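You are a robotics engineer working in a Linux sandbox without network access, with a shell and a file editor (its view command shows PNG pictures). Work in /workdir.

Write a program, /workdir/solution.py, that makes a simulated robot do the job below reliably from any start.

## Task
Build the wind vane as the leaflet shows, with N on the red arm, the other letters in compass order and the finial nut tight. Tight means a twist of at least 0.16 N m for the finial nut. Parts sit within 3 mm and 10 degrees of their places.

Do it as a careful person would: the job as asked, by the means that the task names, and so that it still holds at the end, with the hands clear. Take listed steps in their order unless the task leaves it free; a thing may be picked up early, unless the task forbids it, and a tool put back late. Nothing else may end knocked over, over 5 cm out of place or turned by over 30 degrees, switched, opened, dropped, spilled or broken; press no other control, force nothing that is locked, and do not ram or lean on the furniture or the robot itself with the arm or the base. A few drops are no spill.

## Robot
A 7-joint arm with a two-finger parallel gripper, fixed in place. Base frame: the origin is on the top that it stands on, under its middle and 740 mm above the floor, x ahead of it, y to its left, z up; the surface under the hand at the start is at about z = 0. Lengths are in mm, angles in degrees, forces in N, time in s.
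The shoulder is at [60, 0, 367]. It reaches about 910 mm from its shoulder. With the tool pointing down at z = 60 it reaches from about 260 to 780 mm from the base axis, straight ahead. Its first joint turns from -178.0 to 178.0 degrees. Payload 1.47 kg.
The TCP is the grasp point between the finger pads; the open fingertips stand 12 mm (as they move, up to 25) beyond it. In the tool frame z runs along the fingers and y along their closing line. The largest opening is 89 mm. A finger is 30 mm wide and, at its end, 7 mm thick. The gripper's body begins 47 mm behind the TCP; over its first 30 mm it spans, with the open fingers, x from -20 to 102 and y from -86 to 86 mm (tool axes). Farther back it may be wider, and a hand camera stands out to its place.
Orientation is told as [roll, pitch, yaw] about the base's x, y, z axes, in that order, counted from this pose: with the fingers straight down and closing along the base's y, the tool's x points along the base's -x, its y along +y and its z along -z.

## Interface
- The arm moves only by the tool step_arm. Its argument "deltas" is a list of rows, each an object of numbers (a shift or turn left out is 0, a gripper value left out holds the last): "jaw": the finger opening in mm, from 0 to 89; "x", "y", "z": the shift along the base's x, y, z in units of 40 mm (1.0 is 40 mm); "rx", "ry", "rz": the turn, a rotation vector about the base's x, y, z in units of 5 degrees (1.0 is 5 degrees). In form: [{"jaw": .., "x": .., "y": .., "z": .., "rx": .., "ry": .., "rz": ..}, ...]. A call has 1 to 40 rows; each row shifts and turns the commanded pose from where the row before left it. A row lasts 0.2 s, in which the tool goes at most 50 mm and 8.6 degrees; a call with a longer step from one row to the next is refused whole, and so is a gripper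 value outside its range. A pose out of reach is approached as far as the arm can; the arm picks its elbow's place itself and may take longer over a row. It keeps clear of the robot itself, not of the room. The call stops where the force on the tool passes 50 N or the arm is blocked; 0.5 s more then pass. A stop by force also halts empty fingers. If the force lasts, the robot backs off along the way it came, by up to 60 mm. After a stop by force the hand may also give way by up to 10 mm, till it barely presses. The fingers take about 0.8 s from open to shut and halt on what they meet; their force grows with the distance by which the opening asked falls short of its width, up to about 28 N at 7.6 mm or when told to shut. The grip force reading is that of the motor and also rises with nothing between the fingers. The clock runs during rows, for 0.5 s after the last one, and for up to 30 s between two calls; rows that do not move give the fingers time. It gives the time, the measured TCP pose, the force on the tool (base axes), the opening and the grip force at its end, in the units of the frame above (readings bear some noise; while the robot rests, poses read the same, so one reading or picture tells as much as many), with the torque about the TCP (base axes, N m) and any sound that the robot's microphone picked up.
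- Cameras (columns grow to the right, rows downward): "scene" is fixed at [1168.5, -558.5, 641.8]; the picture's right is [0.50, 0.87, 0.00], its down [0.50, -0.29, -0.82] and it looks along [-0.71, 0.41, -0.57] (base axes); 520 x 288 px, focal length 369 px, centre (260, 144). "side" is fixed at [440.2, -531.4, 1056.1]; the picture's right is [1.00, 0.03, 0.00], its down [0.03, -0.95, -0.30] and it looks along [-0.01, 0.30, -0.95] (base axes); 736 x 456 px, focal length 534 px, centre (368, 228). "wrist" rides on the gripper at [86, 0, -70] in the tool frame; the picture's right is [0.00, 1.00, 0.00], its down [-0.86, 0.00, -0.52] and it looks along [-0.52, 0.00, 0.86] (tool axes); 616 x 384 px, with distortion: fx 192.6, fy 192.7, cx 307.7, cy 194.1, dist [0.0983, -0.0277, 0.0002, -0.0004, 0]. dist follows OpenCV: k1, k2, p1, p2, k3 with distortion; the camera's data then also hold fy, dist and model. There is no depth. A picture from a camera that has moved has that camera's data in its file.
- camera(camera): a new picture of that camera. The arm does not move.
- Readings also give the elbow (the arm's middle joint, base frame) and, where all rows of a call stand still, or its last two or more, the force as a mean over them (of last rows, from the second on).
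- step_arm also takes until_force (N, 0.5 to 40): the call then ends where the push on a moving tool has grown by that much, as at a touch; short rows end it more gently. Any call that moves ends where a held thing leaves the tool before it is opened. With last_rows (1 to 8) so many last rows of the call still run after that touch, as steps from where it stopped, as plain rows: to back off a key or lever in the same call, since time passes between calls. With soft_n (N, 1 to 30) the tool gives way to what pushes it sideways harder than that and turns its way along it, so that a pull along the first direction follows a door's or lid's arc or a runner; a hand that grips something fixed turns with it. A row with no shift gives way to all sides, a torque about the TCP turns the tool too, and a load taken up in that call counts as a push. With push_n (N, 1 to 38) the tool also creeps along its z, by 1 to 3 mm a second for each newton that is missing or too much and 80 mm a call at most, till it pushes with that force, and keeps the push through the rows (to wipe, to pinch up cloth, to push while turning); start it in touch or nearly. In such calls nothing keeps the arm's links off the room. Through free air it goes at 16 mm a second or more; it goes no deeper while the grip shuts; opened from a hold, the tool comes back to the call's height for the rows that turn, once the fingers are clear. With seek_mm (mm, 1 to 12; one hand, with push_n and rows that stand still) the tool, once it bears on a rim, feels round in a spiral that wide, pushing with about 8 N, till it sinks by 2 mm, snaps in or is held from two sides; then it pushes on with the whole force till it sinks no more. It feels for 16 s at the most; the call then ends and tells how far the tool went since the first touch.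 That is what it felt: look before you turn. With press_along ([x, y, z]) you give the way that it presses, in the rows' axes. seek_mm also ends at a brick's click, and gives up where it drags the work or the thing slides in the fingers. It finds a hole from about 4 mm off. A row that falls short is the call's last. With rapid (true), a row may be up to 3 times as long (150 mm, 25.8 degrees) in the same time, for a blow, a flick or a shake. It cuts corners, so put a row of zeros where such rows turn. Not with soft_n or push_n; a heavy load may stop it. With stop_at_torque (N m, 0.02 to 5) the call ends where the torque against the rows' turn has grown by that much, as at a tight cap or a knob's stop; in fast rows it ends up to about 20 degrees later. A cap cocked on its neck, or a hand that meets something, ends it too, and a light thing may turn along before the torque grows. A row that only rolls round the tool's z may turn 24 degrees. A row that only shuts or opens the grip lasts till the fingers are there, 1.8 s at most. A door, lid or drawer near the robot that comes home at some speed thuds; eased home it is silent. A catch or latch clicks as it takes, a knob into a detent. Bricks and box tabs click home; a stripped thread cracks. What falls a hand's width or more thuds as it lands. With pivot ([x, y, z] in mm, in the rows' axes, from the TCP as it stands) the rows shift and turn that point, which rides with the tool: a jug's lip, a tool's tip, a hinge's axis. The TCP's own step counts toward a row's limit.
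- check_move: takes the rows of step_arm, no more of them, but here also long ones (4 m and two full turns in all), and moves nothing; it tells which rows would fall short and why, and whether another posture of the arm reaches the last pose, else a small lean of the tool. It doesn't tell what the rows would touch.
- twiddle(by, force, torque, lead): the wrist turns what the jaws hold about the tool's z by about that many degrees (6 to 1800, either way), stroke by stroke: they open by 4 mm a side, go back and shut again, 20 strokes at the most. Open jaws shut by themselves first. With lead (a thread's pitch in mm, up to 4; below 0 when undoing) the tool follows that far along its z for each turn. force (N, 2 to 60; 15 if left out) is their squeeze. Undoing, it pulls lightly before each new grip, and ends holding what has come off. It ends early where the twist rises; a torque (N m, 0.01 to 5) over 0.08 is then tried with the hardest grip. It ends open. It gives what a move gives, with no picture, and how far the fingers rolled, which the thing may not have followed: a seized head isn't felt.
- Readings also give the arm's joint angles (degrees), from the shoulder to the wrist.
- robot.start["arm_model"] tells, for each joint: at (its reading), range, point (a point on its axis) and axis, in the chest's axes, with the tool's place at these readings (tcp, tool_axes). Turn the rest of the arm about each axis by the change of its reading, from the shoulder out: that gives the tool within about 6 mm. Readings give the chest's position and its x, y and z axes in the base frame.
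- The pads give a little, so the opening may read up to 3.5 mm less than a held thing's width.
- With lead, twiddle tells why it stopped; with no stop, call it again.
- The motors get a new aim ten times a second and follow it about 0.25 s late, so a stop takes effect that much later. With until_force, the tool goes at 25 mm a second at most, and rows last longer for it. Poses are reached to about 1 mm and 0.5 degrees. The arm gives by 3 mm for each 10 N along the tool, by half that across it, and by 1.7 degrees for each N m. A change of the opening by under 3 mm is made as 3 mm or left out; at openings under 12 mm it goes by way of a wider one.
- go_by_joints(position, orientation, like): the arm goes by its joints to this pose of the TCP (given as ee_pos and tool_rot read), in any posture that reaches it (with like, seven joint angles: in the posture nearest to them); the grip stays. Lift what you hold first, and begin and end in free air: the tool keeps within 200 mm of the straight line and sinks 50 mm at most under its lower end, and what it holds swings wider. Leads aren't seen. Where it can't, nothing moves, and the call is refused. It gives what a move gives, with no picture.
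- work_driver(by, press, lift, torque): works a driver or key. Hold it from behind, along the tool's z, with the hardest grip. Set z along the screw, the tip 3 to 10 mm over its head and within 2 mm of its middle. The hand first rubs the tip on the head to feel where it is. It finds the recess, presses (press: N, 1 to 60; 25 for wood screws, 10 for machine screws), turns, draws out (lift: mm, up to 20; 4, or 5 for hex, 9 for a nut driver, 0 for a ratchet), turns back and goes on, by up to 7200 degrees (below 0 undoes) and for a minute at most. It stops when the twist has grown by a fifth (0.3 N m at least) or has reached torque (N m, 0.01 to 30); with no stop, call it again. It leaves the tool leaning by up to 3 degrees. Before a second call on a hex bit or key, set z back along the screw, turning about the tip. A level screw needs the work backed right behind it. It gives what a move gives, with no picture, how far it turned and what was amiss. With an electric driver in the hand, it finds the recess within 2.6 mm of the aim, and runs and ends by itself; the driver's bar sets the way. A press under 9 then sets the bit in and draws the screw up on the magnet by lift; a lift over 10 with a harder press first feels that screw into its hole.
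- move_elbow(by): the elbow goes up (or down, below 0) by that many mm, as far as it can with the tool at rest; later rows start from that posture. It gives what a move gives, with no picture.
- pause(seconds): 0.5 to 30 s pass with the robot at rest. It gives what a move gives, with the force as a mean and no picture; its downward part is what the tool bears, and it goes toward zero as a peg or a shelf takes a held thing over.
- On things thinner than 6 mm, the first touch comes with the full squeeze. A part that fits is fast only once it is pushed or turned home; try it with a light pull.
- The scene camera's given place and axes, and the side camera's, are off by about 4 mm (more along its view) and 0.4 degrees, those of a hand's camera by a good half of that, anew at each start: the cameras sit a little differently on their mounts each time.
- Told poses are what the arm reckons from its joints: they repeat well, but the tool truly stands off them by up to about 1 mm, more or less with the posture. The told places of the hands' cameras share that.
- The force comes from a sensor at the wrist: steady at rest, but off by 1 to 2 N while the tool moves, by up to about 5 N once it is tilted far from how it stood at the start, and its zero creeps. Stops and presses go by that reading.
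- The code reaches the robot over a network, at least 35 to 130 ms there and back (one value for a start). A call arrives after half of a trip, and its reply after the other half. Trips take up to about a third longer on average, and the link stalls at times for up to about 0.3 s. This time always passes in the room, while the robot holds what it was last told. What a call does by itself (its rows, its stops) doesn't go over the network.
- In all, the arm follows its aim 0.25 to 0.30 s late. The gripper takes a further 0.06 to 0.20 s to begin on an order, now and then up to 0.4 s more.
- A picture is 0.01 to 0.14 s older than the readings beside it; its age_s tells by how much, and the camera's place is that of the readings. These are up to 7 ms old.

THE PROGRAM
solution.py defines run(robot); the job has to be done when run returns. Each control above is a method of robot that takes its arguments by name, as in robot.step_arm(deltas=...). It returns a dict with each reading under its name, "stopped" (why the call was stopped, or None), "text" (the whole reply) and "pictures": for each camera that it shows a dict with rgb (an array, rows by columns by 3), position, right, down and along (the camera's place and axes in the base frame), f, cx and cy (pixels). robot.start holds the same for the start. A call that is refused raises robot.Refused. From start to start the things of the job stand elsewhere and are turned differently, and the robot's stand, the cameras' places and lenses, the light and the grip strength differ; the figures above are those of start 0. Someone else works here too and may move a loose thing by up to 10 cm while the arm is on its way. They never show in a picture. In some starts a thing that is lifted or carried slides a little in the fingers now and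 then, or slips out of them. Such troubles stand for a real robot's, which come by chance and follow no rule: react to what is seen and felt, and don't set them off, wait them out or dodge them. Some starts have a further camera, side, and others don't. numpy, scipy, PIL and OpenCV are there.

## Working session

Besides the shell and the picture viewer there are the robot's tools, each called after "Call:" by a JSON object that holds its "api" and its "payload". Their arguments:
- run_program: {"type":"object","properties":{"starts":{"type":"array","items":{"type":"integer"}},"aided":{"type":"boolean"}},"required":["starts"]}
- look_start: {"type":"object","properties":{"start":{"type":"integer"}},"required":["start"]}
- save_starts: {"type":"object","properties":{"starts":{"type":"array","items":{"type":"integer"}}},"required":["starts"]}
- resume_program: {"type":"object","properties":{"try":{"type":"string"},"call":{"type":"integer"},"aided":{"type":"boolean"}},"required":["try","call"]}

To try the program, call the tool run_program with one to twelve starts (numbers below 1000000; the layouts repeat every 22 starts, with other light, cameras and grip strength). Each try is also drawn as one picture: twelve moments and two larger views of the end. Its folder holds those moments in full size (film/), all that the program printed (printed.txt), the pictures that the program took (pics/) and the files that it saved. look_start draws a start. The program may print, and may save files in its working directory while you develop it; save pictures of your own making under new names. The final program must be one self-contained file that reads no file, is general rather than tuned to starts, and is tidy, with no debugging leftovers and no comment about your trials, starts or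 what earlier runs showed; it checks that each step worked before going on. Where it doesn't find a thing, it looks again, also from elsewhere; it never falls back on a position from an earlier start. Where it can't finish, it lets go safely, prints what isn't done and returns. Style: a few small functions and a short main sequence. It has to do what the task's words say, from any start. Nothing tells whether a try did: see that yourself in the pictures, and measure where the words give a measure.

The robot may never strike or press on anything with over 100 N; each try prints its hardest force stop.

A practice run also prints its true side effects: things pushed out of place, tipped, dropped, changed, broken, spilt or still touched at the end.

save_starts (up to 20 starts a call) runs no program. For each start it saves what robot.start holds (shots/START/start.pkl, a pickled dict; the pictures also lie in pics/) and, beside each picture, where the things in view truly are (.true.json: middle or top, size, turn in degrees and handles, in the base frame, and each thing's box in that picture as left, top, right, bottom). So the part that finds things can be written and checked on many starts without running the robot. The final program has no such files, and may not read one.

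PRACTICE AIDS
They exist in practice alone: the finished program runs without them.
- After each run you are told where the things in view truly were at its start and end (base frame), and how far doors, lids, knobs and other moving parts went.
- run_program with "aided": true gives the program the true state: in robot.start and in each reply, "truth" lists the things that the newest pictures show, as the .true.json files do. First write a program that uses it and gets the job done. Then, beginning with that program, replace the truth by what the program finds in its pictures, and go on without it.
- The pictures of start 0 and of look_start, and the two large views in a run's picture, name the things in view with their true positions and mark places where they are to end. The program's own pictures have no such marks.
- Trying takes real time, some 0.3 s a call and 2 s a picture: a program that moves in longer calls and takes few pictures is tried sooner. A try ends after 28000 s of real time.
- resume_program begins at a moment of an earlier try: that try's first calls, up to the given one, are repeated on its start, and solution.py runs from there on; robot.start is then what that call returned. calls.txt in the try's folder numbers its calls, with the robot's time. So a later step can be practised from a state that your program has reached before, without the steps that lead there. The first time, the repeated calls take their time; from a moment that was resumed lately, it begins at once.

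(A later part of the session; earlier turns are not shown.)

```bash
cd /workdir; cat src/40_arm.py; cat src/90_run.py; ls runs | tail -30
```

```text
# ---------------------------------------------------------------- driving the arm

def told_pose(reply):
    return pose(reply['ee_pos'], Rotation.from_euler('xyz', reply['tool_rot'], degrees=True).as_matrix() @ DOWN)


class Arm:
    """The arm with its newest readings, which are corrected by the offsets of its joints."""

    def __init__(self, robot):
        self.robot, self.offsets, self.knocks = robot, np.zeros(7), 0
        self.note(robot.start)
        self.zero, self.span = self.force, self.opening

    def note(self, reply):
        """Takes the readings of a reply and tells why its call was stopped, if it was."""
        self.tool = warp(reply['joint angles'], self.offsets) @ told_pose(reply)
        self.joints = reply['joint angles'] + self.offsets
        self.opening, self.force = reply['gripper_width'], np.array(reply['wrist_force'])
        self.reply = reply
        return reply['stopped']

    def rows(self, goal, step):
        count = min(len(between(self.tool, goal, step, 6)), 40)
        change = np.r_[(goal - self.tool)[:3, 3] / 40, turn_between(self.tool, goal) / 5] / count
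        return [dict(zip(('x', 'y', 'z', 'rx', 'ry', 'rz'), change.tolist()))] * count

    def move(self, goal, step=20, **options):
        """Goes straight to a pose."""
        return self.note(self.robot.step_arm(deltas=self.rows(goal, step), **options))

    def nudge(self, *shifts):
        """Shifts the aim a little, step by step, and rests, so that the force reads true."""
        rows = [dict(zip('xyz', np.divide(shift, 40).tolist())) for shift in shifts]
        return self.note(self.robot.step_arm(deltas=rows + [{}, {}]))

    def tare(self):
        """Rests, and takes the force and the opening as those to compare later readings with."""
        self.nudge()
        self.zero, self.span = self.force, self.opening

    def push(self):
        return self.force - self.zero

    def circle(self, radius):
        angles = np.linspace(0, 2 * np.pi, 11)
        ring = radius * np.column_stack([np.cos(angles), np.sin(angles), 0 * angles])
        return self.nudge(*np.diff([0 * Z, *ring, 0 * Z], axis=0))

    def orbit(self, centre, degrees):
        """Goes gently round an upright axis."""
        count = int(abs(degrees) / 2) + 1
        return self.note(self.robot.step_arm(deltas=[{'rz': float(degrees) / 5 / count}] * count, until_force=3,
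                                             pivot=((centre - self.tool[:3, 3]) * (1, 1, 0)).tolist()))

    def jaws(self, opening):
        return self.note(self.robot.step_arm(deltas=[{'jaw': float(min(opening, 89))}]))

    def empty(self):
        return self.opening < 2

    def slipped(self):
        """Whether the jaws have shut further since the tare: on nothing, or on something else, such as the mast."""
        return self.empty() or self.opening < self.span - 5

    def holds(self, hold):
        return abs(self.opening - hold.width) < min(4, hold.width / 2)

    def hop(self, q):
        """Goes by the joints to a posture nearby, and tells whether the robot took that posture."""
        goal = frames(q - self.offsets)[6]
        angles = Rotation.from_matrix(goal[:3, :3] @ DOWN).as_euler('xyz', degrees=True)
        try:
            reply = self.robot.go_by_joints(position=goal[:3, 3].tolist(), orientation=angles.tolist(),
                                            like=(q - self.offsets).tolist())
        except self.robot.Refused:
            if abs(self.joints - q).max() < 30:
                REFUSED_POSTURES.append(q)
            return False
        if stop := self.note(reply):
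            self.knocks += 'left the tool' not in stop
            raise Trouble(stop)
        return (gap(frames(self.joints), frames(q))[1] < [60] * 2 + [18] * 5).all()

    def travel(self, space, shape, *path, floor=50, peril=no_peril):
        """Goes round everything to the start of a path, in a posture that can follow it."""
        if self.knocks > 2:
            raise Trouble('something unseen is in the way of the arm')
        for stride in (45, 35, 25, 20, 15, 10):
            nodes = route(space, shape, self.joints, *space.ways(*path, clear=9), floor, peril)
            if all(self.hop(q) for a, b in zip(nodes, nodes[1:]) for q in joint_steps(a, b, stride)):
                return
        raise Trouble('the robot refuses every way')


# ---------------------------------------------------------------- the job

def let_go(scene, name, hold, lying):
    """Frees the hand of a part: on a clear spot of the bench, or else on whatever is under it."""
    arm = scene.arm
    for _ in range(2):
        with suppress(Trouble):
            arm.tare()
            if not arm.empty() and (plan := parking_plan(scene.things, name, hold, lying)):
                return set_down(scene, name, plan)
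    if not arm.empty():
        arm.move(shifted(arm.tool, -arm.tool[2, 3] * Z), 4, until_force=4)
        release(scene, name, hold, arm.tool)
    scene.lose(name, arm.tool[:3, 3])


def handle(scene, name, plan, finish):
    """Picks a part and has finish bring it to its place. Where that fails, the hand is freed."""
    lying = scene.things[name]
    plan = plan._replace(hold=pick(scene, name, plan.hold))
    try:
        finish(scene, name, plan)
    except Trouble:
        if name not in (*scene.things, *scene.last_seen):
            let_go(scene, name, plan.hold, lying)
        scene.review(scene.things['cross'][:3, 3] + 60 * Z)
        raise


def advance(scene, name):
    """Seats a part, or else makes that easier: by clearing its seat, laying it anew or moving a neighbour."""
    if not (name in scene.things or scene.find_on_cross(name) or scene.find_again(name)):
        raise Trouble('it is not to be seen')
    scene.inspect(name)
    if name != 'nut' and sits(scene.things, name):
        return scene.confirm(name, scene.things[name])
    if name == 'bearing' and on_mast(scene.things, name):
        return press_bearing(scene)
    blockers = scene.neighbours(name, 6, seats(scene.things, name)[0])
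    if not blockers and (plan := direct_plan(scene.things, name)):
        if name == 'nut' and on_mast(scene.things, name):
            return tighten_nut(scene, grip(scene, name, plan.hold)[0])
        return handle(scene, name, plan, {'bearing': fit_bearing, 'nut': screw_on_nut}.get(name, slide_on))
    moves = [(other, None) for other in blockers] or [
        (name, direct_plan), (name, staging_plan), *[(other, None) for other in (*scene.neighbours(name, 60), name)]]
    for mover, onward in moves:
        if mover != name:
            scene.inspect(mover)
        if plan := staging_plan(scene.things, mover, onward):
            return handle(scene, mover, plan, set_down)
    raise Trouble('the hand cannot get at it')


def run(robot):
    scene, tries = Scene(Arm(robot)), Counter()
    while scene.loose() and tries[name := scene.loose()[0]] < 15:
        tries[name] += 1
        try:
            if not scene.surveyed:
                scene.survey()
            advance(scene, name)
            if not scene.loose():
                scene.check_all()
        except Trouble as trouble:
            print(f'{name}: {trouble}')
    print('Not done: ' + ', '.join(scene.loose()) if scene.loose() else 'The wind vane is built.')
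051_start176
051_start177
051_start178
051_start179
051_start180
051_start181
051_start182
051_start183
051_start187
052_start176
052_start178
052_start183
053_start200
053_start201
053_start202
053_start203
053_start204
053_start205
053_start206
053_start207
053_start208
053_start209
053_start210
053_start211
054_start184
054_start185
054_start186
054_start188
054_start189
054_start190
```

```bash
cd /workdir; for s in 184 185 186 188 189 190; do echo "=== $s"; grep -n -A14 "right_hub" runs/054_start$s/log.txt | cut -c1-220 | head -70; done; cat dev/wrap.py
```

```text
=== 184
621: 1304    right_hub
622- 1304     grip scoop 2 Hold(w36 c11 skew0)
623- 1315      fit scoop 2 [97] share 0.65 moved [ 0.3 -0.4 -0.8] [0.9 0.1 1.3] err[ 0.9  0.3 -1.1][ 2. -4.  1.]
624- 1320      shut 35.5 F [-0.1  0.   0.8] lean 11
625- 1321     . 0.0 [364.6 179.6 101.2] F [-0.2  0.   0.8] 35.5
626- 1321     turn_hub Hold(w36 c11 skew0)
627- 1322      STOP stopped in row 2: the force on the tool changed by as much as was asked; the commanded pose now lies on the row's line, as far along as the tool got [364.5 179.6 101. ] [-0.7  0.   1.1] 35.5
628- 1322     release scoop 2 Hold(w36 c11 skew0)
629- 1341     -> look views[98, 99] 1s
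630- 1341     fit cross [98, 99] share 0.57 moved [ 0.1 -0.3  0.1] [-0.1 -0.1 -0.1] err[-0.1 -0.  -0.3][-0.  0. -0.]
631- 1341     spin hub [ 0.   0.1 -0.3] err[0.3 0.2 0.2][ 0. -1.] yaw on cross 10
632- 1341  advance vane
633- 1341   inspect vane
634- 1354    -> look views[100, 101, 102] 2s
635- 1354    -> search vane 0.85 err[1.6 1.8 0.2][ 0. -0.  0.] vane 0.61 err[ 5.5  3.8 -3.9][-2. -4.  1.] vane 0.53 err[13.5 15.6 -3. ][-12.  23. 178.] 1s
--
686: 1439    right_hub
687- 1439     grip scoop 2 Hold(w36 c11 skew0)
688- 1452      fit scoop 2 [107] share 0.64 moved [1.  0.7 0.2] [-0.8  0.2 -2.1] err[ 1.2 -0.4 -1.6][ 2. -4. -0.]
689- 1457      shut 35.5 F [0.  0.1 0.6] lean 11
690- 1458     . 0.0 [366.1 180.3 101.9] F [-0.1  0.1  0.7] 35.5
691- 1458     turn_hub Hold(w36 c11 skew0)
692- 1460      STOP stopped in row 5: the force on the tool changed by as much as was asked; the commanded pose now lies on the row's line, as far along as the tool got [364.4 185.6 102.1] [0.4 1.5 0.4] 35.5
693- 1460     release scoop 2 Hold(w36 c11 skew0)
694- 1479     -> look views[108, 109] 1s
695- 1479     fit cross [108, 109] share 0.55 moved [ 0.1  0.2 -0.4] [ 0. -0.  0.] err[-0.3  0.5 -0.6][0. 0. 0.]
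696- 1479     spin hub [0.  0.1 0.7] err[-0.2  0.1 -0.3][ 0. -2.] yaw on cross 5
697- 1479     spin vane [-0.3 -0.3 -4.1] err[ 1.6  2.2 -0.3][ 1. -1. -0.] yaw on cross -4
698- 1479  advance nut
699- 1479   inspect nut
700- 1499    -> look views[110, 111, 112] 2s
=== 185
673: 1326    right_hub
674- 1326     grip scoop 2 Hold(w36 c11 skew0)
675- 1340      fit scoop 2 [94] share 0.59 moved [-0.5  0.4 -0.7] [-0.8  0.9 -0.6] err[ 0.1  1.4 -0.3][1. 6. 0.]
676- 1345      shut 35.9 F [-0.1 -0.5  1.2] lean 10
677- 1346     . 0.0 [615.1 -65.2 102. ] F [ 0.  -0.6  1.2] 35.9
678- 1346     turn_hub Hold(w36 c11 skew0)
679- 1346     release scoop 2 Hold(w36 c11 skew0)
680- 1360     -> look views[95, 96] 1s
681- 1360     fit cross [95, 96] share 0.54 moved [-0.  -0.2  0.7] [ 0.  -0.   0.1] err[-0.  -0.   0.9][-0.  0. -0.]
682- 1360     spin hub [0.  0.1 0.3] err[-0.2  0.2  1.4][ 0. -0.] yaw on cross 11
683- 1360  advance vane
684- 1360   inspect vane
685- 1376    -> look views[97, 98, 99] 1s
686- 1376    -> search vane 0.85 err[-2.  -0.5  0. ][-0.  0.  0.] vane 0.49 err[ -8.9   1.8 -11.4][ 0.  0. -1.] 0s
687- 1376   direct_plan vane
--
737: 1466    right_hub
738- 1466     grip scoop 2 Hold(w36 c11 skew0)
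739- 1481      fit scoop 2 [104] share 0.56 moved [-1.5  1.5 -0.3] [-0.2  0.4  2.5] err[-1.   0.3 -0.4][1. 6. 2.]
740- 1487      shut 35.5 F [ 1.9 -1.7  1.4] lean 10
741- 1488     . 0.0 [613.6 -64.6 102.5] F [ 2.1 -1.5  1.3] 35.5
742- 1488     turn_hub Hold(w36 c11 skew0)
743- 1490     release scoop 2 Hold(w36 c11 skew0)
744- 1504     -> look views[105, 106] 1s
745- 1504     fit cross [105, 106] share 0.51 moved [-0.1 -0.1 -0.6] [ 0. -0. -0.] err[-0.2 -0.2  0.6][-0. -0. -0.]
746- 1504     spin hub [-0.   0.1  1.3] err[-0.4  0.   1.1][ 0. -2.] yaw on cross 1
747- 1504     spin vane [-0.2  0.  -7.1] err[-2.2  0.6  0.5][-0.  1.  1.] yaw on cross -7
748- 1504  advance nut
749- 1504   inspect nut
750- 1517    -> look views[107, 108, 109] 1s
751- 1517    -> search nut 1.02 err[ 0.4 -0.5  0.5]0.0 nut 1.02 err[ 0.4 -0.5  0.5]0.0 nut 1.01 err[ 0.4 -0.5  0.5]0.0 0s
=== 186
717: 1487    right_hub
718- 1487     grip scoop 3 Hold(w36 c11 skew0)
719- 1498      fit scoop 3 [110] share 0.61 moved [-0.4  0.8 -1.2] [ 1.2  0.5 -0.8] err[ 1.3 -0.3 -0.5][ 3. -4.  2.]
720- 1503      shut 36.0 F [ 0.2 -0.2 -0.1] lean 10
721- 1504     . 0.0 [365.9 105.9 101.8] F [ 0.2 -0.1  0.1] 36.0
722- 1504     turn_hub Hold(w36 c11 skew0)
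723- 1504     release scoop 3 Hold(w36 c11 skew0)
724- 1524     -> look views[111, 112] 2s
725- 1524     fit cross [111, 112] share 0.56 moved [-0.   0.1 -0.2] [-0.   0.1 -0. ] err[ 0.2 -0.5  0.2][ 0. -0.  0.]
726- 1524     spin hub [-0.1  0.1 -1.7] err[ 0.2 -0.4  0.9][ 0. -1.] yaw on cross 129
727- 1524  advance vane
728- 1524   inspect vane
729- 1541    -> look views[113, 114, 115] 2s
730- 1541    -> search vane 0.86 err[1.5 0.9 0.6][ 0. -0. -0.] vane 0.48 err[  0.   -0.1 -11.3][-0.  0. -4.] 0s
731- 1541   direct_plan vane
--
780: 1622    right_hub
781- 1622     grip scoop 3 Hold(w36 c11 skew0)
782- 1634      fit scoop 3 [120] share 0.60 moved [ 1.2 -0.5 -0. ] [-0.5  0.4  0.4] err[ 0.1 -0.6 -1.6][ 2. -3.  1.]
783- 1639      shut 35.6 F [0.3 0.3 1.3] lean 10
784- 1640     . 0.0 [366.4 107.  102. ] F [0.2 0.3 1.3] 35.6
785- 1640     turn_hub Hold(w36 c11 skew0)
786- 1642     release scoop 3 Hold(w36 c11 skew0)
787- 1663     -> look views[121, 122] 2s
788- 1663     fit cross [121, 122] share 0.52 moved [-0.3 -0.1  0.5] [0.  0.1 0.2] err[ 0.2 -0.7  0.5][0. 0. 0.]
789- 1663     spin hub [-0.  -0.1  0.7] err[ 0.  -0.8  0.7][ 0. -3.] yaw on cross 121
790- 1663     spin vane [-1.2 -0.5 -8.5] err[2.  1.1 0.5][-1. -1. -0.] yaw on cross -8
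791- 1663  advance nut
792- 1663   inspect nut
793- 1684    -> look views[123, 124, 125] 2s
794- 1684    -> search nut 1.06 err[ 0.3 -0.4  0.6]0.0 nut 1.06 err[ 0.4 -0.4  0.6]0.0 nut 1.06 err[ 0.4 -0.4  0.6]0.0 0s
=== 188
714: 1440    right_hub
715- 1440     grip scoop 2 Hold(w36 c11 skew0)
716- 1453      fit scoop 2 [107] share 0.65 moved [-0.7  1.1 -0.6] [-0.9  0.8  0.6] err[-1.7  1.3 -1.8][0. 6. 1.]
717- 1458      shut 36.0 F [ 0.8 -0.7  0.2] lean 11
718- 1459     . 0.0 [ 616.2 -158.4   99.3] F [ 0.9 -0.8  0.4] 36.0
719- 1459     turn_hub Hold(w36 c11 skew0)
720- 1459     release scoop 2 Hold(w36 c11 skew0)
721- 1472     -> look views[108, 109] 1s
722- 1472     fit cross [108, 109] share 0.54 moved [-0.2  0.5  0.5] [-0.   0.  -0.1] err[-1.4  0.9 -0.6][-0.  0. -0.]
723- 1472     spin hub [-0.   0.1  0.3] err[-0.6  0.9 -0.2][ 0. -2.] yaw on cross 136
724- 1472  advance vane
725- 1472   inspect vane
726- 1488    -> look views[110, 111, 112] 1s
727- 1488    -> search vane 0.88 err[1.  0.4 0.2][-0. -0. -0.] vane 0.52 err[19.6  3.1  0.4][ -0.   0. 180.] 0s
728- 1488   direct_plan vane
--
778: 1578    right_hub
779- 1578     grip scoop 3 Hold(w36 c11 skew0)
780- 1590      fit scoop 3 [117] share 0.61 moved [-0.1 -2.4 -0.1] [-0.  -0.1 -1.1] err[-2.3 -1.1 -0.6][-4. -3. -0.]
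781- 1595      shut 35.6 F [ 0.  -0.4  0.2] lean 10
782- 1596     . 0.0 [534.7 -64.8 102.4] F [ 0.  -0.4  0.1] 35.6
783- 1596     turn_hub Hold(w36 c11 skew0)
784- 1598     release scoop 3 Hold(w36 c11 skew0)
785- 1620     -> look views[118, 119] 2s
786- 1620     fit cross [118, 119] share 0.51 moved [-0.1  0.4 -1.1] [ 0.1 -0.1  0. ] err[-1.1  0.9 -0.6][-0.  0.  0.]
787- 1620     spin hub [-0.   0.   0.5] err[-1.1  1.2 -0.2][ 0. -3.] yaw on cross 120
788- 1620     spin vane [  0.2  -0.1 -13.8] err[-2.1  0.9 -1. ][-0.  1. -0.] yaw on cross -14
789- 1620  advance nut
790- 1620   inspect nut
791- 1640    -> look views[120, 121, 122] 2s
792- 1640    -> search nut 1.00 err[-2.4  0.8  0.2]0.0 nut 1.00 err[-2.4  0.8  0.2]0.0 nut 0.99 err[-2.4  0.8  0.2]0.0 0s
=== 189
697: 1426    right_hub
698- 1426     grip scoop 2 Hold(w36 c11 skew0)
699- 1437      fit scoop 2 [106] share 0.53 moved [ 0.6 -0.4 -0.7] [1.6 0.4 1.4] err[ 1.5 -0.6 -0.4][ 3. -4.  1.]
700- 1442      shut 36.0 F [-1.  -2.  -0.7] lean 11
701- 1443     . 0.0 [489.7 127.  101.4] F [-1.2 -2.1 -0.6] 36.0
702- 1443     turn_hub Hold(w36 c11 skew0)
703- 1446      STOP stopped in row 9: the force on the tool changed by as much as was asked; the commanded pose now lies on the row's line, as far along as the tool got [482.3 141.6 101.3] [ 0.6 -1.4 -1. ] 36.0
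704- 1446     release scoop 2 Hold(w36 c11 skew0)
705- 1466     -> look views[107, 108] 2s
706- 1466     fit cross [107, 108] share 0.54 moved [-0.1 -0.  -0.1] [-0.  -0.1 -0. ] err[ 0.2 -0.2 -0.1][ 0. -0. -0.]
707- 1466     spin hub [0.  0.1 0.4] err[-0.3 -0.2  0.3][0. 0.] yaw on cross 116
708- 1466  advance vane
709- 1466   inspect vane
710- 1484    -> look views[109, 110, 111] 2s
711- 1484    -> search vane 0.86 err[-2.  -0.1  0.6][-0.  0. -0.] vane 0.48 err[ -9.1   2.  -11.4][ 0.  0. -1.] 0s
--
761: 1573    right_hub
762- 1573  advance nut
763- 1573   inspect nut
764- 1596    -> look views[116, 117, 118] 1s
765- 1596    -> search nut 1.05 err[-0.5  0.1  0.5]0.0 nut 1.04 err[-0.5  0.1  0.5]0.0 nut 1.04 err[-0.5  0.1  0.5]0.0 0s
766- 1596   direct_plan nut
767- 1596   -> direct_plan None 2s
768- 1596   staging_plan nut
769- 1596    direct_plan nut
770- 1596    -> direct_plan Plan(Hold(w28 c4 skew0) lean 0 at [549.9 164.4 143.8] up [-0.  0.  1.]) 1s
771- 1596   -> staging_plan Plan(Hold(w28 c30 skew0) lean 40 at [470.2  -5.5   0. ] up [0. 0. 1.]) 2s
772- 1596   grip nut Hold(w28 c30 skew0)
773- 1603    fit nut [119] share 0.76 moved [-0.2 -0.2  0. ] [ 0.1 -0.  -0.1] err[-0.7 -0.1  0.5]0.0
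774- 1608    shut 28.1 F [-0.5  1.2 -2.3] lean 40
775- 1612   set_down nut Plan(Hold(w28 c30 skew0) lean 40 at [470.2  -5.5   0. ] up [0. 0. 1.])
=== 190
578: 1212    right_hub
579- 1212     grip scoop 3 Hold(w36 c13 skew0)
580- 1227      fit scoop 3 [93] share 0.72 moved [-1.1 -0.2 -0.5] [-0.5 -0.2  0.8] err[-0.8 -1.5 -0.5][-5. -4.  1.]
581- 1233      shut 35.9 F [-0.5  1.5  0.8] lean 18
582- 1234     . 0.0 [543.5  36.5 101.4] F [-0.5  1.6  0.9] 35.9
583- 1234     turn_hub Hold(w36 c13 skew0)
584- 1240      STOP stopped in row 26: the force on the tool changed by as much as was asked; the commanded pose now lies on the row's line, as far along as the tool got [597.9  17.6 101. ] [-0.8  0.3  0.7] 35.9
585- 1240     release scoop 3 Hold(w36 c13 skew0)
586- 1255     -> look views[94, 95] 1s
587- 1255     fit cross [94, 95] share 0.54 moved [-0.3  0.1  0.4] [0.1 0.  0.1] err[ 0.3 -0.9  0.6][-0.  0. -0.]
588- 1255     spin hub [ 0.  -0.  -0.8] err[ 0.3 -0.7  1.5][ 0. -1.] yaw on cross -34
589- 1255  advance vane
590- 1255   inspect vane
591- 1274    -> look views[96, 97, 98] 1s
592- 1274    -> search vane 0.90 err[ 1.4 -1.1  0.2][ 0. -0. -0.] vane 0.55 err[20.1 -1.2  0.5][  0.  -0. 180.] vane 0.48 err[  4.6   1.9 -11.1][-0. -0.  1.] 0s
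--
642: 1366    right_hub
643- 1366     grip scoop 1 Hold(w36 c11 skew0)
644- 1382      fit scoop 1 [103] share 0.60 moved [ 0.4  1.9 -0.4] [-0.1  1.1 -0.6] err[ 1.2 -0.1  0.4][ 4.  3. -1.]
645- 1388      shut 35.6 F [0.  1.4 0.6] lean 10
646- 1389     . 0.0 [ 573.3 -103.4  104.1] F [0.  1.5 0.5] 35.6
647- 1389     turn_hub Hold(w36 c11 skew0)
648- 1389     release scoop 1 Hold(w36 c11 skew0)
649- 1402     -> look views[104, 105] 1s
650- 1402     fit cross [104, 105] share 0.52 moved [-0.3  0.3 -1.7] [-0. -0.  0.] err[ 0.  -1.6 -0.3][-0. -0. -0.]
651- 1402     spin hub [ 0.1  0.1 -0.1] err[ 0.1 -1.7  0.4][ 0. -1.] yaw on cross -35
652- 1402     spin vane [ 0.1  0.2 -0. ] err[-1.5 -0.9 -0.4][-0.  1. -0.] yaw on cross -0
653- 1402  advance nut
654- 1402   inspect nut
655- 1419    -> look views[106, 107, 108] 1s
656- 1419    -> search nut 0.95 err[-0.3  0.   0.4]0.0 nut 0.95 err[-0.3  0.   0.4]0.0 nut 0.95 err[-0.3  0.   0.4]0.0 0s


# ======================== dev logging ========================
import pickle, time, functools, traceback, sys
LOG = open('log.txt', 'w')
np.set_printoptions(precision=1, suppress=True, linewidth=220)
DEV = dict(depth=0, truth={}, arm=None, scene=None, pics=0, states=[])
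def log(*a): print('%5.0f %s' % (DEV['arm'].reply['clock'] if DEV['arm'] else 0, ' ' * DEV['depth']), *a, file=LOG, flush=True)
def brief(a):
    if isinstance(a, (str, int, float, bool)) or a is None: return str(a)
    if isinstance(a, Plan): return 'Plan(%s lean %.0f at %s up %s)' % (brief(a.hold), lean(a.place @ a.hold.tool), a.place[:3, 3], a.place[2, :3])
    if isinstance(a, Hold): return 'Hold(w%.0f c%.0f skew%.0f)' % (a.width, a.cost, gap(a.aim, a.tool)[1])
    if isinstance(a, Guess): return '%s %.2f %s' % (a.name, a.score, against(a.name, a.pose))
    if isinstance(a, np.bool_): return str(a)
    if isinstance(a, list) and a and isinstance(a[0], View): return 'views%s' % [v.n for v in a]
    if isinstance(a, list) and a and isinstance(a[0], Guess): return ' '.join('%s %.2f %s' % (g.name, g.score, against(g.name, g.pose)) for g in a[:3])
    return ''
def against(name, T):
    th = true_poses(DEV['truth'].values())
    ks = [k for k in th if kind(k) == kind(name)]
    if not ks: return '?'
    k = min(ks, key=lambda k: norm(middle_of(k, th[k]) - middle_of(k, T)))
    d = middle_of(k, T) - middle_of(k, th[k]); a = turn_between(th[k], T)
    if kind(k) in ('bearing', 'cover', 'nut'): a = np.degrees(np.arccos(T[2, 2].clip(-1, 1)))
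    elif kind(k) == 'hub': a = np.array([np.degrees(np.arccos(T[2, 2].clip(-1, 1))), (heading(T[:3, 0]) - heading(th[k][:3, 0]) + 60) % 120 - 60])
    return 'err%s%s' % (d, np.round(a))
def traced(owner, name, quiet=False):
    f = getattr(owner, name) if not isinstance(owner, dict) else owner[name]
    @functools.wraps(f)
    def g(*a, **k):
        if not quiet: log(name, *filter(None, map(brief, a)))
        DEV['depth'] += 1; t = time.process_time()
        try: r = f(*a, **k)
        except Trouble as e:
            DEV['depth'] -= 1; log('!!', name, e); raise
        DEV['depth'] -= 1; t = time.process_time() - t
        if brief(r) not in ('', 'None') or name.endswith('plan') or t > 15 and quiet: log('->', name, brief(r), '%.0fs' % t)
        return r
    if isinstance(owner, dict): owner[name] = g
    else: setattr(owner, name, g)
for _n in 'advance grip carry set_down slide_on fit_bearing screw_on_nut tighten_nut press_bearing direct_plan staging_plan parking_plan let_go release lower press turn_hub sounded'.split(): traced(globals(), _n)
for _n in ('search', 'route', 'guess_cross'): traced(globals(), _n, True)
for _n in 'survey find_on_cross find_again inspect confirm lose follow_cross'.split(): traced(Scene, _n)
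traced(Scene, 'look', True); traced(Arm, 'travel', True)
_note, _init, _fit, _discover, _advance, _run, _nudge, _line_up, _jaws, _seen = Arm.note, Scene.__init__, fit, discover, advance, run, Arm.nudge, line_up, Arm.jaws, seen_in_hand
def note(self, reply):
    r = _note(self, reply); DEV['arm'] = self
    if r: log('STOP', r[:150], self.tool[:3, 3], self.force, self.opening)
    if 'fingers rolled' in reply: log('twiddle', reply['fingers rolled'], self.tool[:3, 3], self.force)
    return r
Arm.note = note
_hop = Arm.hop
def hop(self, q):
    q0, t0 = self.joints, self.reply['clock']
    ok = _hop(self, q)
    if not ok and self.joints is q0: log('HOP refused', q0, q)
    elif not ok or self.reply['clock'] - t0 > 35: log('HOP', ok, '%.1fs' % (self.reply['clock'] - t0), q0, q, self.joints)
    return ok
Arm.hop = hop
def nudge(self, *shifts):
    r = _nudge(self, *shifts); log('.', 'circle %.1f' % norm(shifts[0]) if len(shifts) > 8 else np.sum(shifts, 0), self.tool[:3, 3], 'F', self.force, self.opening); return r
Arm.nudge = nudge
def jaws(self, o):
    r = _jaws(self, o)
    if o == 0: log('shut', self.opening, 'F', self.force, 'lean %.0f' % lean(self.tool))
    return r
Arm.jaws = jaws
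def take_truth(reply):
    new = reply.get('truth') or []
    for t in new:
        key = t['name']
        if key == 'wind scoop':
            old = [k for k, u in DEV['truth'].items() if u['name'] == key]
            near = [k for k in old if norm(np.subtract(DEV['truth'][k]['centre'], t['centre'])) < 12]
            key = near[0] if near else 'scoop%d' % len(old)
        DEV['truth'][key] = t
def picture(self):
    reply = self.arm.robot.camera(camera='wrist'); take_truth(reply)
    view = View(reply['pictures']['wrist'], self.arm.reply, self.calibration)
    DEV['pics'] += 1; view.n = DEV['pics']
    DEV['states'].append(dict(n=view.n, clock=self.arm.reply['clock'], position=reply['pictures']['wrist']['position'], tool=self.arm.tool, joints=self.arm.joints, opening=self.arm.opening, cal=tuple(self.calibration),
                              readings={k: self.arm.reply[k] for k in ('ee_pos', 'tool_rot', 'joint angles', 'gripper_width')},
                              things=dict(self.things), seated=list(self.seated), truth=reply.get('truth')))
    return view
Scene.picture = picture
def fit(views, name, T, things, doubt, reach, *a):
    U, share = _fit(views, name, T, things, doubt, reach, *a)
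    if sys._getframe(1).f_code.co_name not in ('judged', '<genexpr>', '<listcomp>', 'follow_spin', 'fitted') and (sys._getframe(1).f_code.co_name != 'come_off' or share < .36):
        log('fit', name, [v.n for v in views], 'share %.2f' % share, 'moved', middle_of(name, U) - middle_of(name, T), turn_between(T, U), against(name, U))
    return U, share
def seen_in_hand(scene, view, name, hold):
    guesses = _seen(scene, view, name, hold); held = best(guesses).pose; tool = scene.arm.tool; DEV['states'][-1].update(hold=tuple(hold), held=name)
    log('INHAND', name, view.n, 'lean %.0f camup %.1f' % (lean(tool), tool[2, 0]), 'nominal', against(name, tool @ inverse(hold.tool)), 'used', against(name, tool @ held), 'w', scene.arm.opening)
    return guesses
_sounded = sounded
def sounded(arm, guesses, rim):
    held = _sounded(arm, guesses, rim); log('FELT', 'nominal', (arm.tool @ guesses[0].pose)[:3, 3] - (arm.tool @ held)[:3, 3], 'seen', (arm.tool @ best(guesses).pose)[:3, 3] - (arm.tool @ held)[:3, 3]); return held
_spin = Scene.follow_spin
def follow_spin(self, views, name, riders):
    T = self.things[name]; _spin(self, views, name, riders)
    log('spin', name, turn_between(T, self.things[name]), against(name, self.things[name]), 'yaw on cross %.0f' % heading((inverse(self.things['cross']) @ self.things[name])[:3, 0]))
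Scene.follow_spin = follow_spin
def discover(*a, **k):
    found = _discover(*a, **k); log('discovered', *['%s %s |' % (n, against(n, T)) for n, T in found.items()]); return found
_cal = calibrate
def calibrate(views, *a):
    r = _cal(views, *a); log('CAL', against('cross', r[0]), np.round(r[1][0] * 10), r[1][1][:3, 3], turn_between(pose(), r[1][1]), 'clarity %.2f' % r[1][2]); return r
def advance(scene, name):
    DEV['scene'] = scene
    DEV['states'].append(dict(n=None, clock=scene.arm.reply['clock'], name=name, joints=scene.arm.joints, cal=tuple(scene.calibration), things=dict(scene.things), seated=list(scene.seated), last_seen=dict(scene.last_seen), mount=scene.mount))
    try: return _advance(scene, name)
    finally: pickle.dump(DEV['states'], open('states.pkl', 'wb'))
def run(robot):
    t = time.process_time()
    try: _run(robot)
    except Exception: log(traceback.format_exc()); print(traceback.format_exc()[-400:])
    pickle.dump(DEV['states'], open('states.pkl', 'wb'))
    log('END cpu %.0f' % (time.process_time() - t))
```

```bash
cd /workdir; cat src/60_scene.py; cat src/35_seats.py; cat runs/053_start211/printed.txt
```

```text
# ---------------------------------------------------------------- keeping track of the bench

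ABOVE_ALL, ABOVE_PARTS, ABOVE_BENCH = 285, 110, 50
ALL_SIDES = (-135, -45, 45, 135)
SHIFTED, NEARLY = (3, 3, 0.7, 0.1, 0.1, 2), (1.5, 1.5, 0.7, 1, 1, 3)
MOVABLE = ('board', 'rest', *STEPS)
FAINT, BORNE_OUT, PLAIN = 0.38, 0.4, 0.65


class Scene:
    """Where the things are, as the hand camera has seen them."""

    def __init__(self, arm):
        self.arm, self.things, self.seated, self.last_seen = arm, {'stand': pose()}, [], {}
        self.mount = inverse(arm.tool) @ camera_pose(arm.reply['pictures']['wrist'])
        self.calibration, self.surveyed = Calibration(), False

    def put(self, name, T):
        """Notes where a thing is; what is seated on it goes along."""
        for other in self.seated:
            if carrier(other) == name:
                self.put(other, T @ inverse(self.things[name]) @ self.things[other])
        self.things[name] = T
        self.last_seen.pop(name, None)

    def lose(self, name, near):
        self.things.pop(name, None)
        self.last_seen[name] = near * (1, 1, 0)
        self.seated = [other for other in self.seated if other != name]
        for rider in [other for other in self.seated if carrier(other) == name]:
            self.lose(rider, near)

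    def loose(self):
        return [name for name in STEPS if name not in self.seated]

    def missing(self):
        return [name for name in MOVABLE if name not in self.things]

    def picture(self):
        return View(self.arm.robot.camera(camera='wrist')['pictures']['wrist'], self.arm.reply, self.calibration)

    def look(self, targets, ways, distance, floor):
        """Pictures of some targets, each from its way, as far as the arm can get there."""
        space, views = Space(self.things), []
        for target, way in zip(*np.broadcast_arrays(targets, ways)):
            for tool in viewpoints(space, self.arm, self.mount, target, way, distance, floor)[:3]:
                with suppress(Trouble):
                    self.arm.travel(space, hand_balls(round(self.arm.opening)), tool, floor=floor)
                    views.append(self.picture())
                    break
        if not views:
            raise Trouble('the camera cannot get there')
        return views

    def look_round(self, target, distance, sides=(-100, 0, 100), floor=ABOVE_BENCH):
        return self.look(target, spin(2, heading(-target) + np.array(sides)) @ (0.8 * X + Z), distance, floor)

    def look_over_bench(self):
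        spots = [(x, y, 0) for y in (130, -120) for x in np.sign(y) * np.array([330, 110, -110, -330])]
        ways = [Z - 0.25 * np.sign(y) * Y for _, y, _ in spots]
        cross = self.things['cross']
        return self.look(apply(cross, np.array(spots)), ways @ cross[:3, :3].T, 250, ABOVE_PARTS)

    def refit(self, views, name, doubt, reach=4, axes=np.eye(3)):
        """Fits a thing to new pictures, and tells whether they bear it out."""
        T, share = fit(views, name, self.things[name], without(self.things, name), doubt, reach, axes)
        if share > BORNE_OUT:
            self.put(name, T)
        return share > BORNE_OUT

    def find_cross(self):
        """Looks down from high up, ever wider, till the cross is plainly seen."""
        views = []
        for sides in ((-50, 0, 50), (25, -25), (-95, 95)):
            ways = spin(2, sides) @ X
            views += self.look(SHOULDER * X + 380 * ways, Z - 0.15 * ways, 400, ABOVE_ALL)
            found = guess_cross(views, {'stand': pose()}, patch(pose(), (100, 800), (-600, 600), 10))
            if found.score > PLAIN:
                self.put('cross', found.pose)
                return views
        raise Trouble('the cross is not to be seen')

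    def find_leaflet(self, views):
        """Tries every pose for the leaflet, which stands on an easel beyond the red arm."""
        maps = [evidence(view, COLOURS['leaflet'], {}) for view in views]
        spots = box(range(-300, 301, 15), range(200, 421, 10), [0])
        poses = self.things['cross'] @ pose(spots, spin(2, range(-45, 46, 5))[:, None])
        inside, outside = marks('leaflet'), 1.1 * marks('leaflet') - 0.1 * SHEET.mean(0)
        scores = [votes(views, maps, apply(row, inside)) - votes(views, maps, apply(row, outside)) for row in poses]
        likeliest = np.vstack(poses)[np.argsort(-np.ravel(scores))[:24:2]]
        found = best(judged(views, maps, 'leaflet', T, {}, STANDING) for T in likeliest)
        if found.score < 0.5:
            raise Trouble('the leaflet is not to be seen')
        self.put('easel', found.pose)

    def survey(self):
        """Finds the cross, the leaflet and the parts, and learns how the camera sits on the hand."""
        self.arm.move(shifted(self.arm.tool, max(ABOVE_ALL + 60 - self.arm.tool[2, 3], 0) * Z))
        self.arm.jaws(0)
        self.things.update({f'walls {turn}': yawed(turn) @ pose(450 * X) for turn in (-45, 0, 45)})
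        views = self.find_cross()
        cross = self.things['cross']
        self.things = {'stand': pose(), 'cross': cross, 'walls': cross}
        views += self.look(apply(cross, box((-120, 120), [300], [80])), cross[:3, :3] @ (Z - 0.6 * Y), 380, ABOVE_ALL)
        self.find_leaflet(views)
        views += self.look_over_bench()
        views += self.look_round(cross[:3, 3] + 40 * Z, 220, ALL_SIDES, ABOVE_PARTS)
        self.things['cross'], calibration = calibrate(views, 'cross', cross, self.things)
        if calibration.clarity < 0.5:
            raise Trouble('the pictures of the cross do not agree')
        self.calibration, self.arm.offsets = calibration, calibration.offsets
        self.arm.tare()
        self.put('easel', fit(views, 'leaflet', self.things['easel'], {}, UPRIGHT, 8)[0])
        self.things.update(discover(views, self.missing(), self.things, patch(cross, *BENCH)))
        self.surveyed = True

    def bare(self, views, name):
        """In what share of a thing's place the pictures show the bare bench."""
        points, bare = apply(self.things[name], marks(kind(name))), []
        for view in views:
            mask = view.coloured(['teal', 'wood']) & ~grown(view.coloured(COLOURS[kind(name)]))
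            bare += list(sample(np.float32(mask), view.project(points[view.sees(points, self.things)])[None])[0])
        return np.mean(bare) if len(bare) > 25 else 0

    def come_off(self, views, name):
        """Whether a seated part is plainly missing from the pictures.

        The bearing sits fast, and so does what has the next part on the mast over it; a lost one may be there."""
        over = next((other for other in STEPS[STEPS.index(name) + 1:] if other in HEIGHTS), None)
        if name == 'bearing' or name not in TABS and over in (*self.seated, *self.missing()):
            return False
        T, others = self.things[name], without(self.things, name)
        shown = sum(len(view.outline(name, T, others)) for view in views)
        return shown > 100 and fit(views, name, T, others, NEARLY, 4)[1] < BORNE_OUT / 2

    def forget_moved(self, views):
        for name in MOVABLE:
            if name in self.things and self.bare(views, name) > 0.6:
                self.lose(name, middle_of(name, self.things[name]))

    def find_on_cross(self, name):
        """Looks whether a part has got onto its seat, or hangs on the mast above it."""
        top = entry(name) if name in HEIGHTS else 0
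        heights = {0, *range(top, 0 if name == 'bearing' else max(top - 20, 0), -4)}
        places = [shifted(seat, height * Z) for height in heights for seat in seats(self.things, name)[:3]]
        views = self.review(middle_of(name, shifted(places[0], top / 2 * Z)))
        maps = [evidence(view, COLOURS[kind(name)], self.things) for view in views]
        found = best(judged(views, maps, name, T, self.things, LYING) for T in places)
        if found.score > 0.6:
            self.put(name, found.pose)
        return name in self.things

    def find_again(self, name):
        """Searches for a thing round the place where it was last, and then all over the bench."""
        if name in self.last_seen:
            near = self.last_seen.pop(name)
            views = self.look_round(near, 260, floor=ABOVE_PARTS)
            self.forget_moved(views)
            area = patch(pose(near), (-220, 220), (-220, 220))
            self.things.update(discover(views, self.missing(), self.things, area, 1, 0.6))
        if name not in self.things:
            views = self.look_over_bench()
            self.forget_moved(views)
            area = patch(self.things['cross'], *BENCH)
            self.things.update(discover(views, self.missing(), self.things, area, 3, FAINT))
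        return name in self.things

    def best_guess(self, views, name):
        """What lies about where a loose part was, and just how."""
        T, radius, others = self.things[name], bounds(name)[1] + 10, without(self.things, name)
        kin = {kind(other) for other in self.loose() if COLOURS[kind(other)] == COLOURS[kind(name)]}
        maps = [evidence(view, COLOURS[kind(name)], others) for view in views]
        guesses = search(views, sorted(kin), others, patch(pose(middle_of(name, T)), *[(-radius, radius)] * 2, 3), 1)
        return best(guesses + [judged(views, maps, kind(name), T, others, manner) for manner in (STANDING, LYING)])

    def inspect(self, name):
        """Looks closely at a loose part, to learn just how it lies and whether its neighbours have moved."""
        middle = middle_of(name, self.things[name])
        views = self.look_round(middle, 150 + bounds(name)[1] / 3)
        score, part, T = self.best_guess(views, name)
        if score < 0.5:
            self.lose(name, middle)
            raise Trouble('it is not where it was')
        if part != kind(name):
            self.things.update({name: self.things[part]} if part in self.things else {}, **{part: T})
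            raise Trouble(f'that was {part}')
        self.put(name, T)
        self.forget_moved(views)
        for other in self.neighbours(name, 70):
            if overlap(name, T, other, self.things[other]):
                self.lose(other, middle)
            elif not self.refit(views, other, NEARLY):
                score, part, U = self.best_guess(views, other)
                if score > 0.6 and part == kind(other):
                    self.put(other, U)
        for other in set(self.last_seen) & set(self.missing()):
            self.find_again(other)

    def neighbours(self, name, within, T=None):
        """The loose parts near a part, or near a pose T of it, the nearest first."""
        gaps = {other: distance(self.things[name] if T is None else T, name, self.things[other], other)
                for other in self.loose() if other != name and other in self.things}
        return [other for other in sorted(gaps, key=gaps.get) if gaps[other] < within]

    def follow_cross(self):
        """Searches for the cross round the place where it stood."""
        cross = self.things['cross']
        views = self.look_round(cross[:3, 3], 330, floor=2 * ABOVE_PARTS)
        found = guess_cross(views, without(self.things, 'cross', *self.seated), patch(cross, *[(-160, 160)] * 2, 8))
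        if found.score > PLAIN:
            self.put('cross', found.pose)

    def follow_spin(self, views, name, riders):
        """Finds how far a part has turned on the mast, by its edges and by the colour of what rides on it."""
        self.put(name, centred(self.things, name))
        T, others = self.things[name], without(self.things, name, *riders)
        maps = [evidence(view, COLOURS[kind(riders[0])], others) for view in views if riders]

        def colour(turned):
            scores = [likeness(views, maps, kind(rider), turned @ inverse(T) @ self.things[rider]) for rider in riders]
            return sum(scores, np.zeros(len(turned)))

        turned = T @ yawed(np.arange(-60, 60, 1.5) * (1 if name == 'hub' else 3))
        fits = [fit(views, name, U, without(self.things, name), (0.5, 0.5, 0.5, 0.3, 0.3, 4), 5)
                for U in (turned[colour(turned).argmax()], *turned[::8])]
        self.put(name, max(fits, key=lambda found: found[1] + 0.3 * colour(found[0][None])[0])[0])

    def follow_carrier(self, view, name, T, place):
        """Fits what is to carry the held part (at pose T) to one picture; a level one tells little of depth."""
        sight = unit(place[:3, 3] - view.camera[:3, 3])
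        axes, along = spin(2, heading(sight)), 0.1 + 0.9 * sight[2] ** 4
        self.things[name] = T
        borne_out = self.refit([view], 'cross', (3 * along, *SHIFTED[1:]), 4, axes)
        moved = not borne_out and self.bare([view], 'cross') > 0.25
        if carrier(name) == 'hub':
            self.put('hub', centred(self.things, 'hub'))
            self.refit([view], 'hub', (0.7 * along, 0.7, 0.5, 0.3, 0.3, 5), 4, axes)
        del self.things[name]
        if moved:
            raise Trouble('the cross has moved')

    def review(self, target, sides=(-55, 55)):
        """Looks at what is built so far, which may have shifted or turned. Returns the pictures."""
        views = self.look_round(target, 170, sides)
        if not self.refit(views, 'cross', SHIFTED, 6):
            self.follow_cross()
        if 'hub' in self.seated:
            self.follow_spin(views, 'hub', [name for name in self.seated if carrier(name) == 'hub'])
        if 'vane' in self.seated:
            self.follow_spin(views, 'vane', ['vane'])
        for name in self.seated[::-1]:
            if self.come_off(views, name):
                self.lose(name, self.things[name][:3, 3])
        self.forget_moved(views)
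        return views

    def confirm(self, name, seat):
        """Looks whether a part has come to sit on its seat; from other sides too, if that is not plain."""
        self.things[name] = seat
        self.seated.append(name)
        for sides in ((-55, 55), (-125, 0, 125)):
            views = self.review(middle_of(name, seat), sides)
            if name in self.seated and self.refit(views, name, (2, 2, 3, 3, 3, 5), 5) and sits(self.things, name):
                return
        self.lose(name, seat[:3, 3])
        raise Trouble('it does not sit on its seat')

    def check_all(self):
        """Looks from high above and from all sides whether the parts are still on."""
        self.forget_moved(self.look_round(self.things['cross'][:3, 3] + 60 * Z, 260, ALL_SIDES, 2 * ABOVE_PARTS))


# ---------------------------------------------------------------- where the parts go

SCOOPS = ['scoop 1', 'scoop 2', 'scoop 3']
STEPS = ['N', 'E', 'W', 'S', 'bearing', 'hub', *SCOOPS, 'cover', 'vane', 'nut']
HEIGHTS = {'bearing': 50, 'hub': 60, 'cover': 82, 'vane': 112, 'nut': 134}
TURNS = {**dict.fromkeys('NES', [0]), 'W': [0, 180], 'hub': [0, 120, 240], 'vane': [0]}
TILTS = {'bearing': [45], 'hub': [40, 60], 'cover': [40, 60], 'nut': [20]}
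SIDES = {'hub': 90, 'cover': 125, 'nut': 90}
THREAD, FORK, NUT_TORQUE, NUT_LEAD = 12, 13, 0.21, 1.5
# A part may slide down in the fingers by SAG, so it is carried to a LOFT above its place.
SAG, LOFT = 25, 35
BENCH = (-500, 540), (-240, 390)


def carrier(name):
    return 'hub' if kind(name) == 'scoop' else 'cross'


def seats(things, name):
    """The poses in which a part may end, as the leaflet shows it."""
    if kind(name) == 'scoop':
        pegs = things['hub'] @ yawed(PEG_ANGLES) @ pose((PEG_RADIUS, 0, 8))
        others = np.array(list(without(things, name).values()))
        return np.array([peg for peg in pegs if gap(peg, others)[0].min() > 10])
    at = (*np.multiply(TABS[name], TAB_RADIUS), ARM_TOP) if name in TABS else HEIGHTS[name] * Z
    return things['cross'] @ pose(at, spin(2, TURNS.get(name, range(0, 360, 30))))


def sits(things, name):
    """Whether a part stands on its seat; the hub and what it carries may have turned about the mast."""
    T = inverse(things['cross']) @ things[name]
    if name in TABS:
        return alike(things[name], seats(things, name), 3, 10).any()
    place = (PEG_RADIUS, HEIGHTS['hub'] + 8) if carrier(name) == 'hub' else (0, HEIGHTS[name])
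    return norm(np.subtract((norm(T[:2, 3]), T[2, 3]), place)) < 3 and T[2, 2] > np.cos(np.radians(10))


def on_mast(things, name):
    T = inverse(things['cross']) @ things[name]
    return norm(T[:2, 3]) < 4 and T[2, 2] > np.cos(np.radians(15))


def centred(things, name):
    """A part's pose set right on the mast, turned as it is."""
    yaw = heading((inverse(things['cross']) @ things[name])[:3, 0])
    return things['cross'] @ pose(HEIGHTS[name] * Z, spin(2, yaw))


def stray(things):
    """How far the hub, which spins freely, has to turn to stand as in the leaflet."""
    return min(turn_between(things['hub'], seats(things, 'hub'))[:, 2], key=abs)


def turning_path(things, hold, tool):
    """The way on of a hand that holds a scoop and turns the hub right. None without room for it."""
    end = things['hub'] @ yawed(stray(things)) @ inverse(things['hub']) @ tool
    path = tool, end, backed(end, HOVER)
    return path if passable(Space(without(things, 'hub', *SCOOPS)), hold, path) else None


def turning_grips(things):
    """Scoops on the hub by which it can be turned right, each with a hold and the hand's path."""
    for name in SCOOPS:
        space = Space(without(things, name))
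        options = usable(space, holds('scoop'), things[name])
        for row in np.argsort(options.cost)[:120:4]:
            hold, tool = some(options, row), things[name] @ options.tool[row]
            if passable(space, hold, (backed(tool, HOVER), tool)) and (path := turning_path(things, hold, tool)):
                yield hold.cost, name, hold, (backed(tool, HOVER), *path)
                break


def distance(T, name, U, other):
    return cKDTree(apply(T, surface(name))).query(apply(U, surface(other)))[0].min()


def entry(name):
    """How far above its seat a part first meets its tab, its peg or the mast."""
    return MAST_TOP - HEIGHTS[name] if name in HEIGHTS else 11.5


def direct_plan(things, name):
    """A plan that takes a part from where it lies onto its seat; bearing and nut only need starting."""
    options, places, drop = holds(kind(name)), seats(things, name), entry(name)
    camera_below = np.maximum(-options.tool[:, 2, 0], 0)
    options = some(options._replace(cost=options.cost + 80 * camera_below), options.cost < FIRM)
    if name in ('bearing', 'nut'):
        places, drop = shifted(places, (drop - 3) * Z), 3
    if name == 'nut':
        options = some(options, (options.tool[:, 2, 2] < -0.999) & (norm(options.tool[:, :2, 3], axis=1) < 0.1))
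    return next(plans(things, name, options, drop + LOFT, places, places), None)


def free_spots(things, name, near):
    """A few clear places on the bench, within easy reach and well back from its edge."""
    grid = patch(pose(), (-480, 480), (-130, 190), 20).reshape(-1, 3)
    spots = apply(things['cross'], grid) * (1, 1, 0)
    room = Space(without(things, name)).tree.query(spots)[0] - min(bounds(name)[1], 90)
    cost = abs(norm(spots, axis=1) - 500) + 6 * np.maximum(60 - room, 0) + 0.2 * norm(spots - near, axis=1)
    cost = np.where(norm(grid, axis=1) > 170, cost + 2 * np.maximum(-70 - grid[:, 1], 0), np.inf)
    chosen = []
    for _ in range(3):
        chosen.append(spots[cost.argmin()])
        cost[norm(spots - chosen[-1], axis=1) < 120] = np.inf
    return chosen


def attitudes(part):
    """Ways to right a part on the bench: the turn and the height in which it is let go, and their cost."""
    if part == 'scoop':
        turns = [(spin(0, -roll) @ spin(2, pitch), abs(roll - 90) + abs(pitch))
                 for roll, pitch in [*product([90], (0, 40, -40, 65, -65)), *product((45, 135, 0), [0])]]
    else:
        turns = [(np.eye(3), 0)] + [(spin(0, tilt) @ spin(2, a), 20 + tilt)
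                                    for tilt in TILTS.get(part, ()) for a in range(0, 360, 30)]
    return [(R, height, cost + 8 * height) for height in (0, 6) for R, cost in turns]


def bench_plans(things, name, options, lying, count):
    """Plans that set a part down within easy reach, so many of each sort: righted, on its side, and as it lies."""
    def laid(R, height):
        return pose(height * Z - (*(R @ bounds(name)[0])[:2], (surface(name) @ R[2]).min()), R)

    spots = np.vstack([pose(spot, spin(2, range(0, 360, 30))) for spot in free_spots(things, name, lying[:3, 3])])
    upturned = name in SIDES and lying[2, 2] < -0.65
    on_side = [(spin(0, SIDES[name]) @ spin(2, a), 0, 0) for a in range(0, 360, 60) if upturned]
    for ways in filter(None, (attitudes(kind(name)), on_side, [(lying[:3, :3], 0, 0)])):
        places = spots[:, None] @ [laid(R, height) for R, height, _ in ways]
        costs = [cost for _, _, cost in ways] + RANDOM.uniform(0, 15, (len(spots), 1))
        ends = np.repeat(places[:, 0], len(ways), 0)
        yield from islice(plans(things, name, options, LOFT, places.reshape(-1, 4, 4), ends, costs.ravel()), count)


def staging_plan(things, name, onward=direct_plan):
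    """A plan that sets a part down so that onward, if given, finds a plan from there."""
    options, count = with_skewed(kind(name), things[name]), 14 if onward is direct_plan else 5
    for plan in bench_plans(things, name, options, things[name], count):
        if not onward or onward({**things, name: plan.end}, name):
            return plan


def parking_plan(things, name, hold, lying):
    """A plan that sets the held part down."""
    return next(bench_plans(things, name, Hold(*map(np.array, zip(hold))), lying, 1), None)
S: the held thing left the tool; the commanded pose is now the measured one
scoop 1: the jaws missed it
scoop 1: it is not where it was
scoop 2: the held thing left the tool; the commanded pose is now the measured one
scoop 2: the held thing left the tool; the commanded pose is now the measured one
scoop 3: it does not go on
vane: the held thing left the tool; the commanded pose is now the measured one
The wind vane is built.
```

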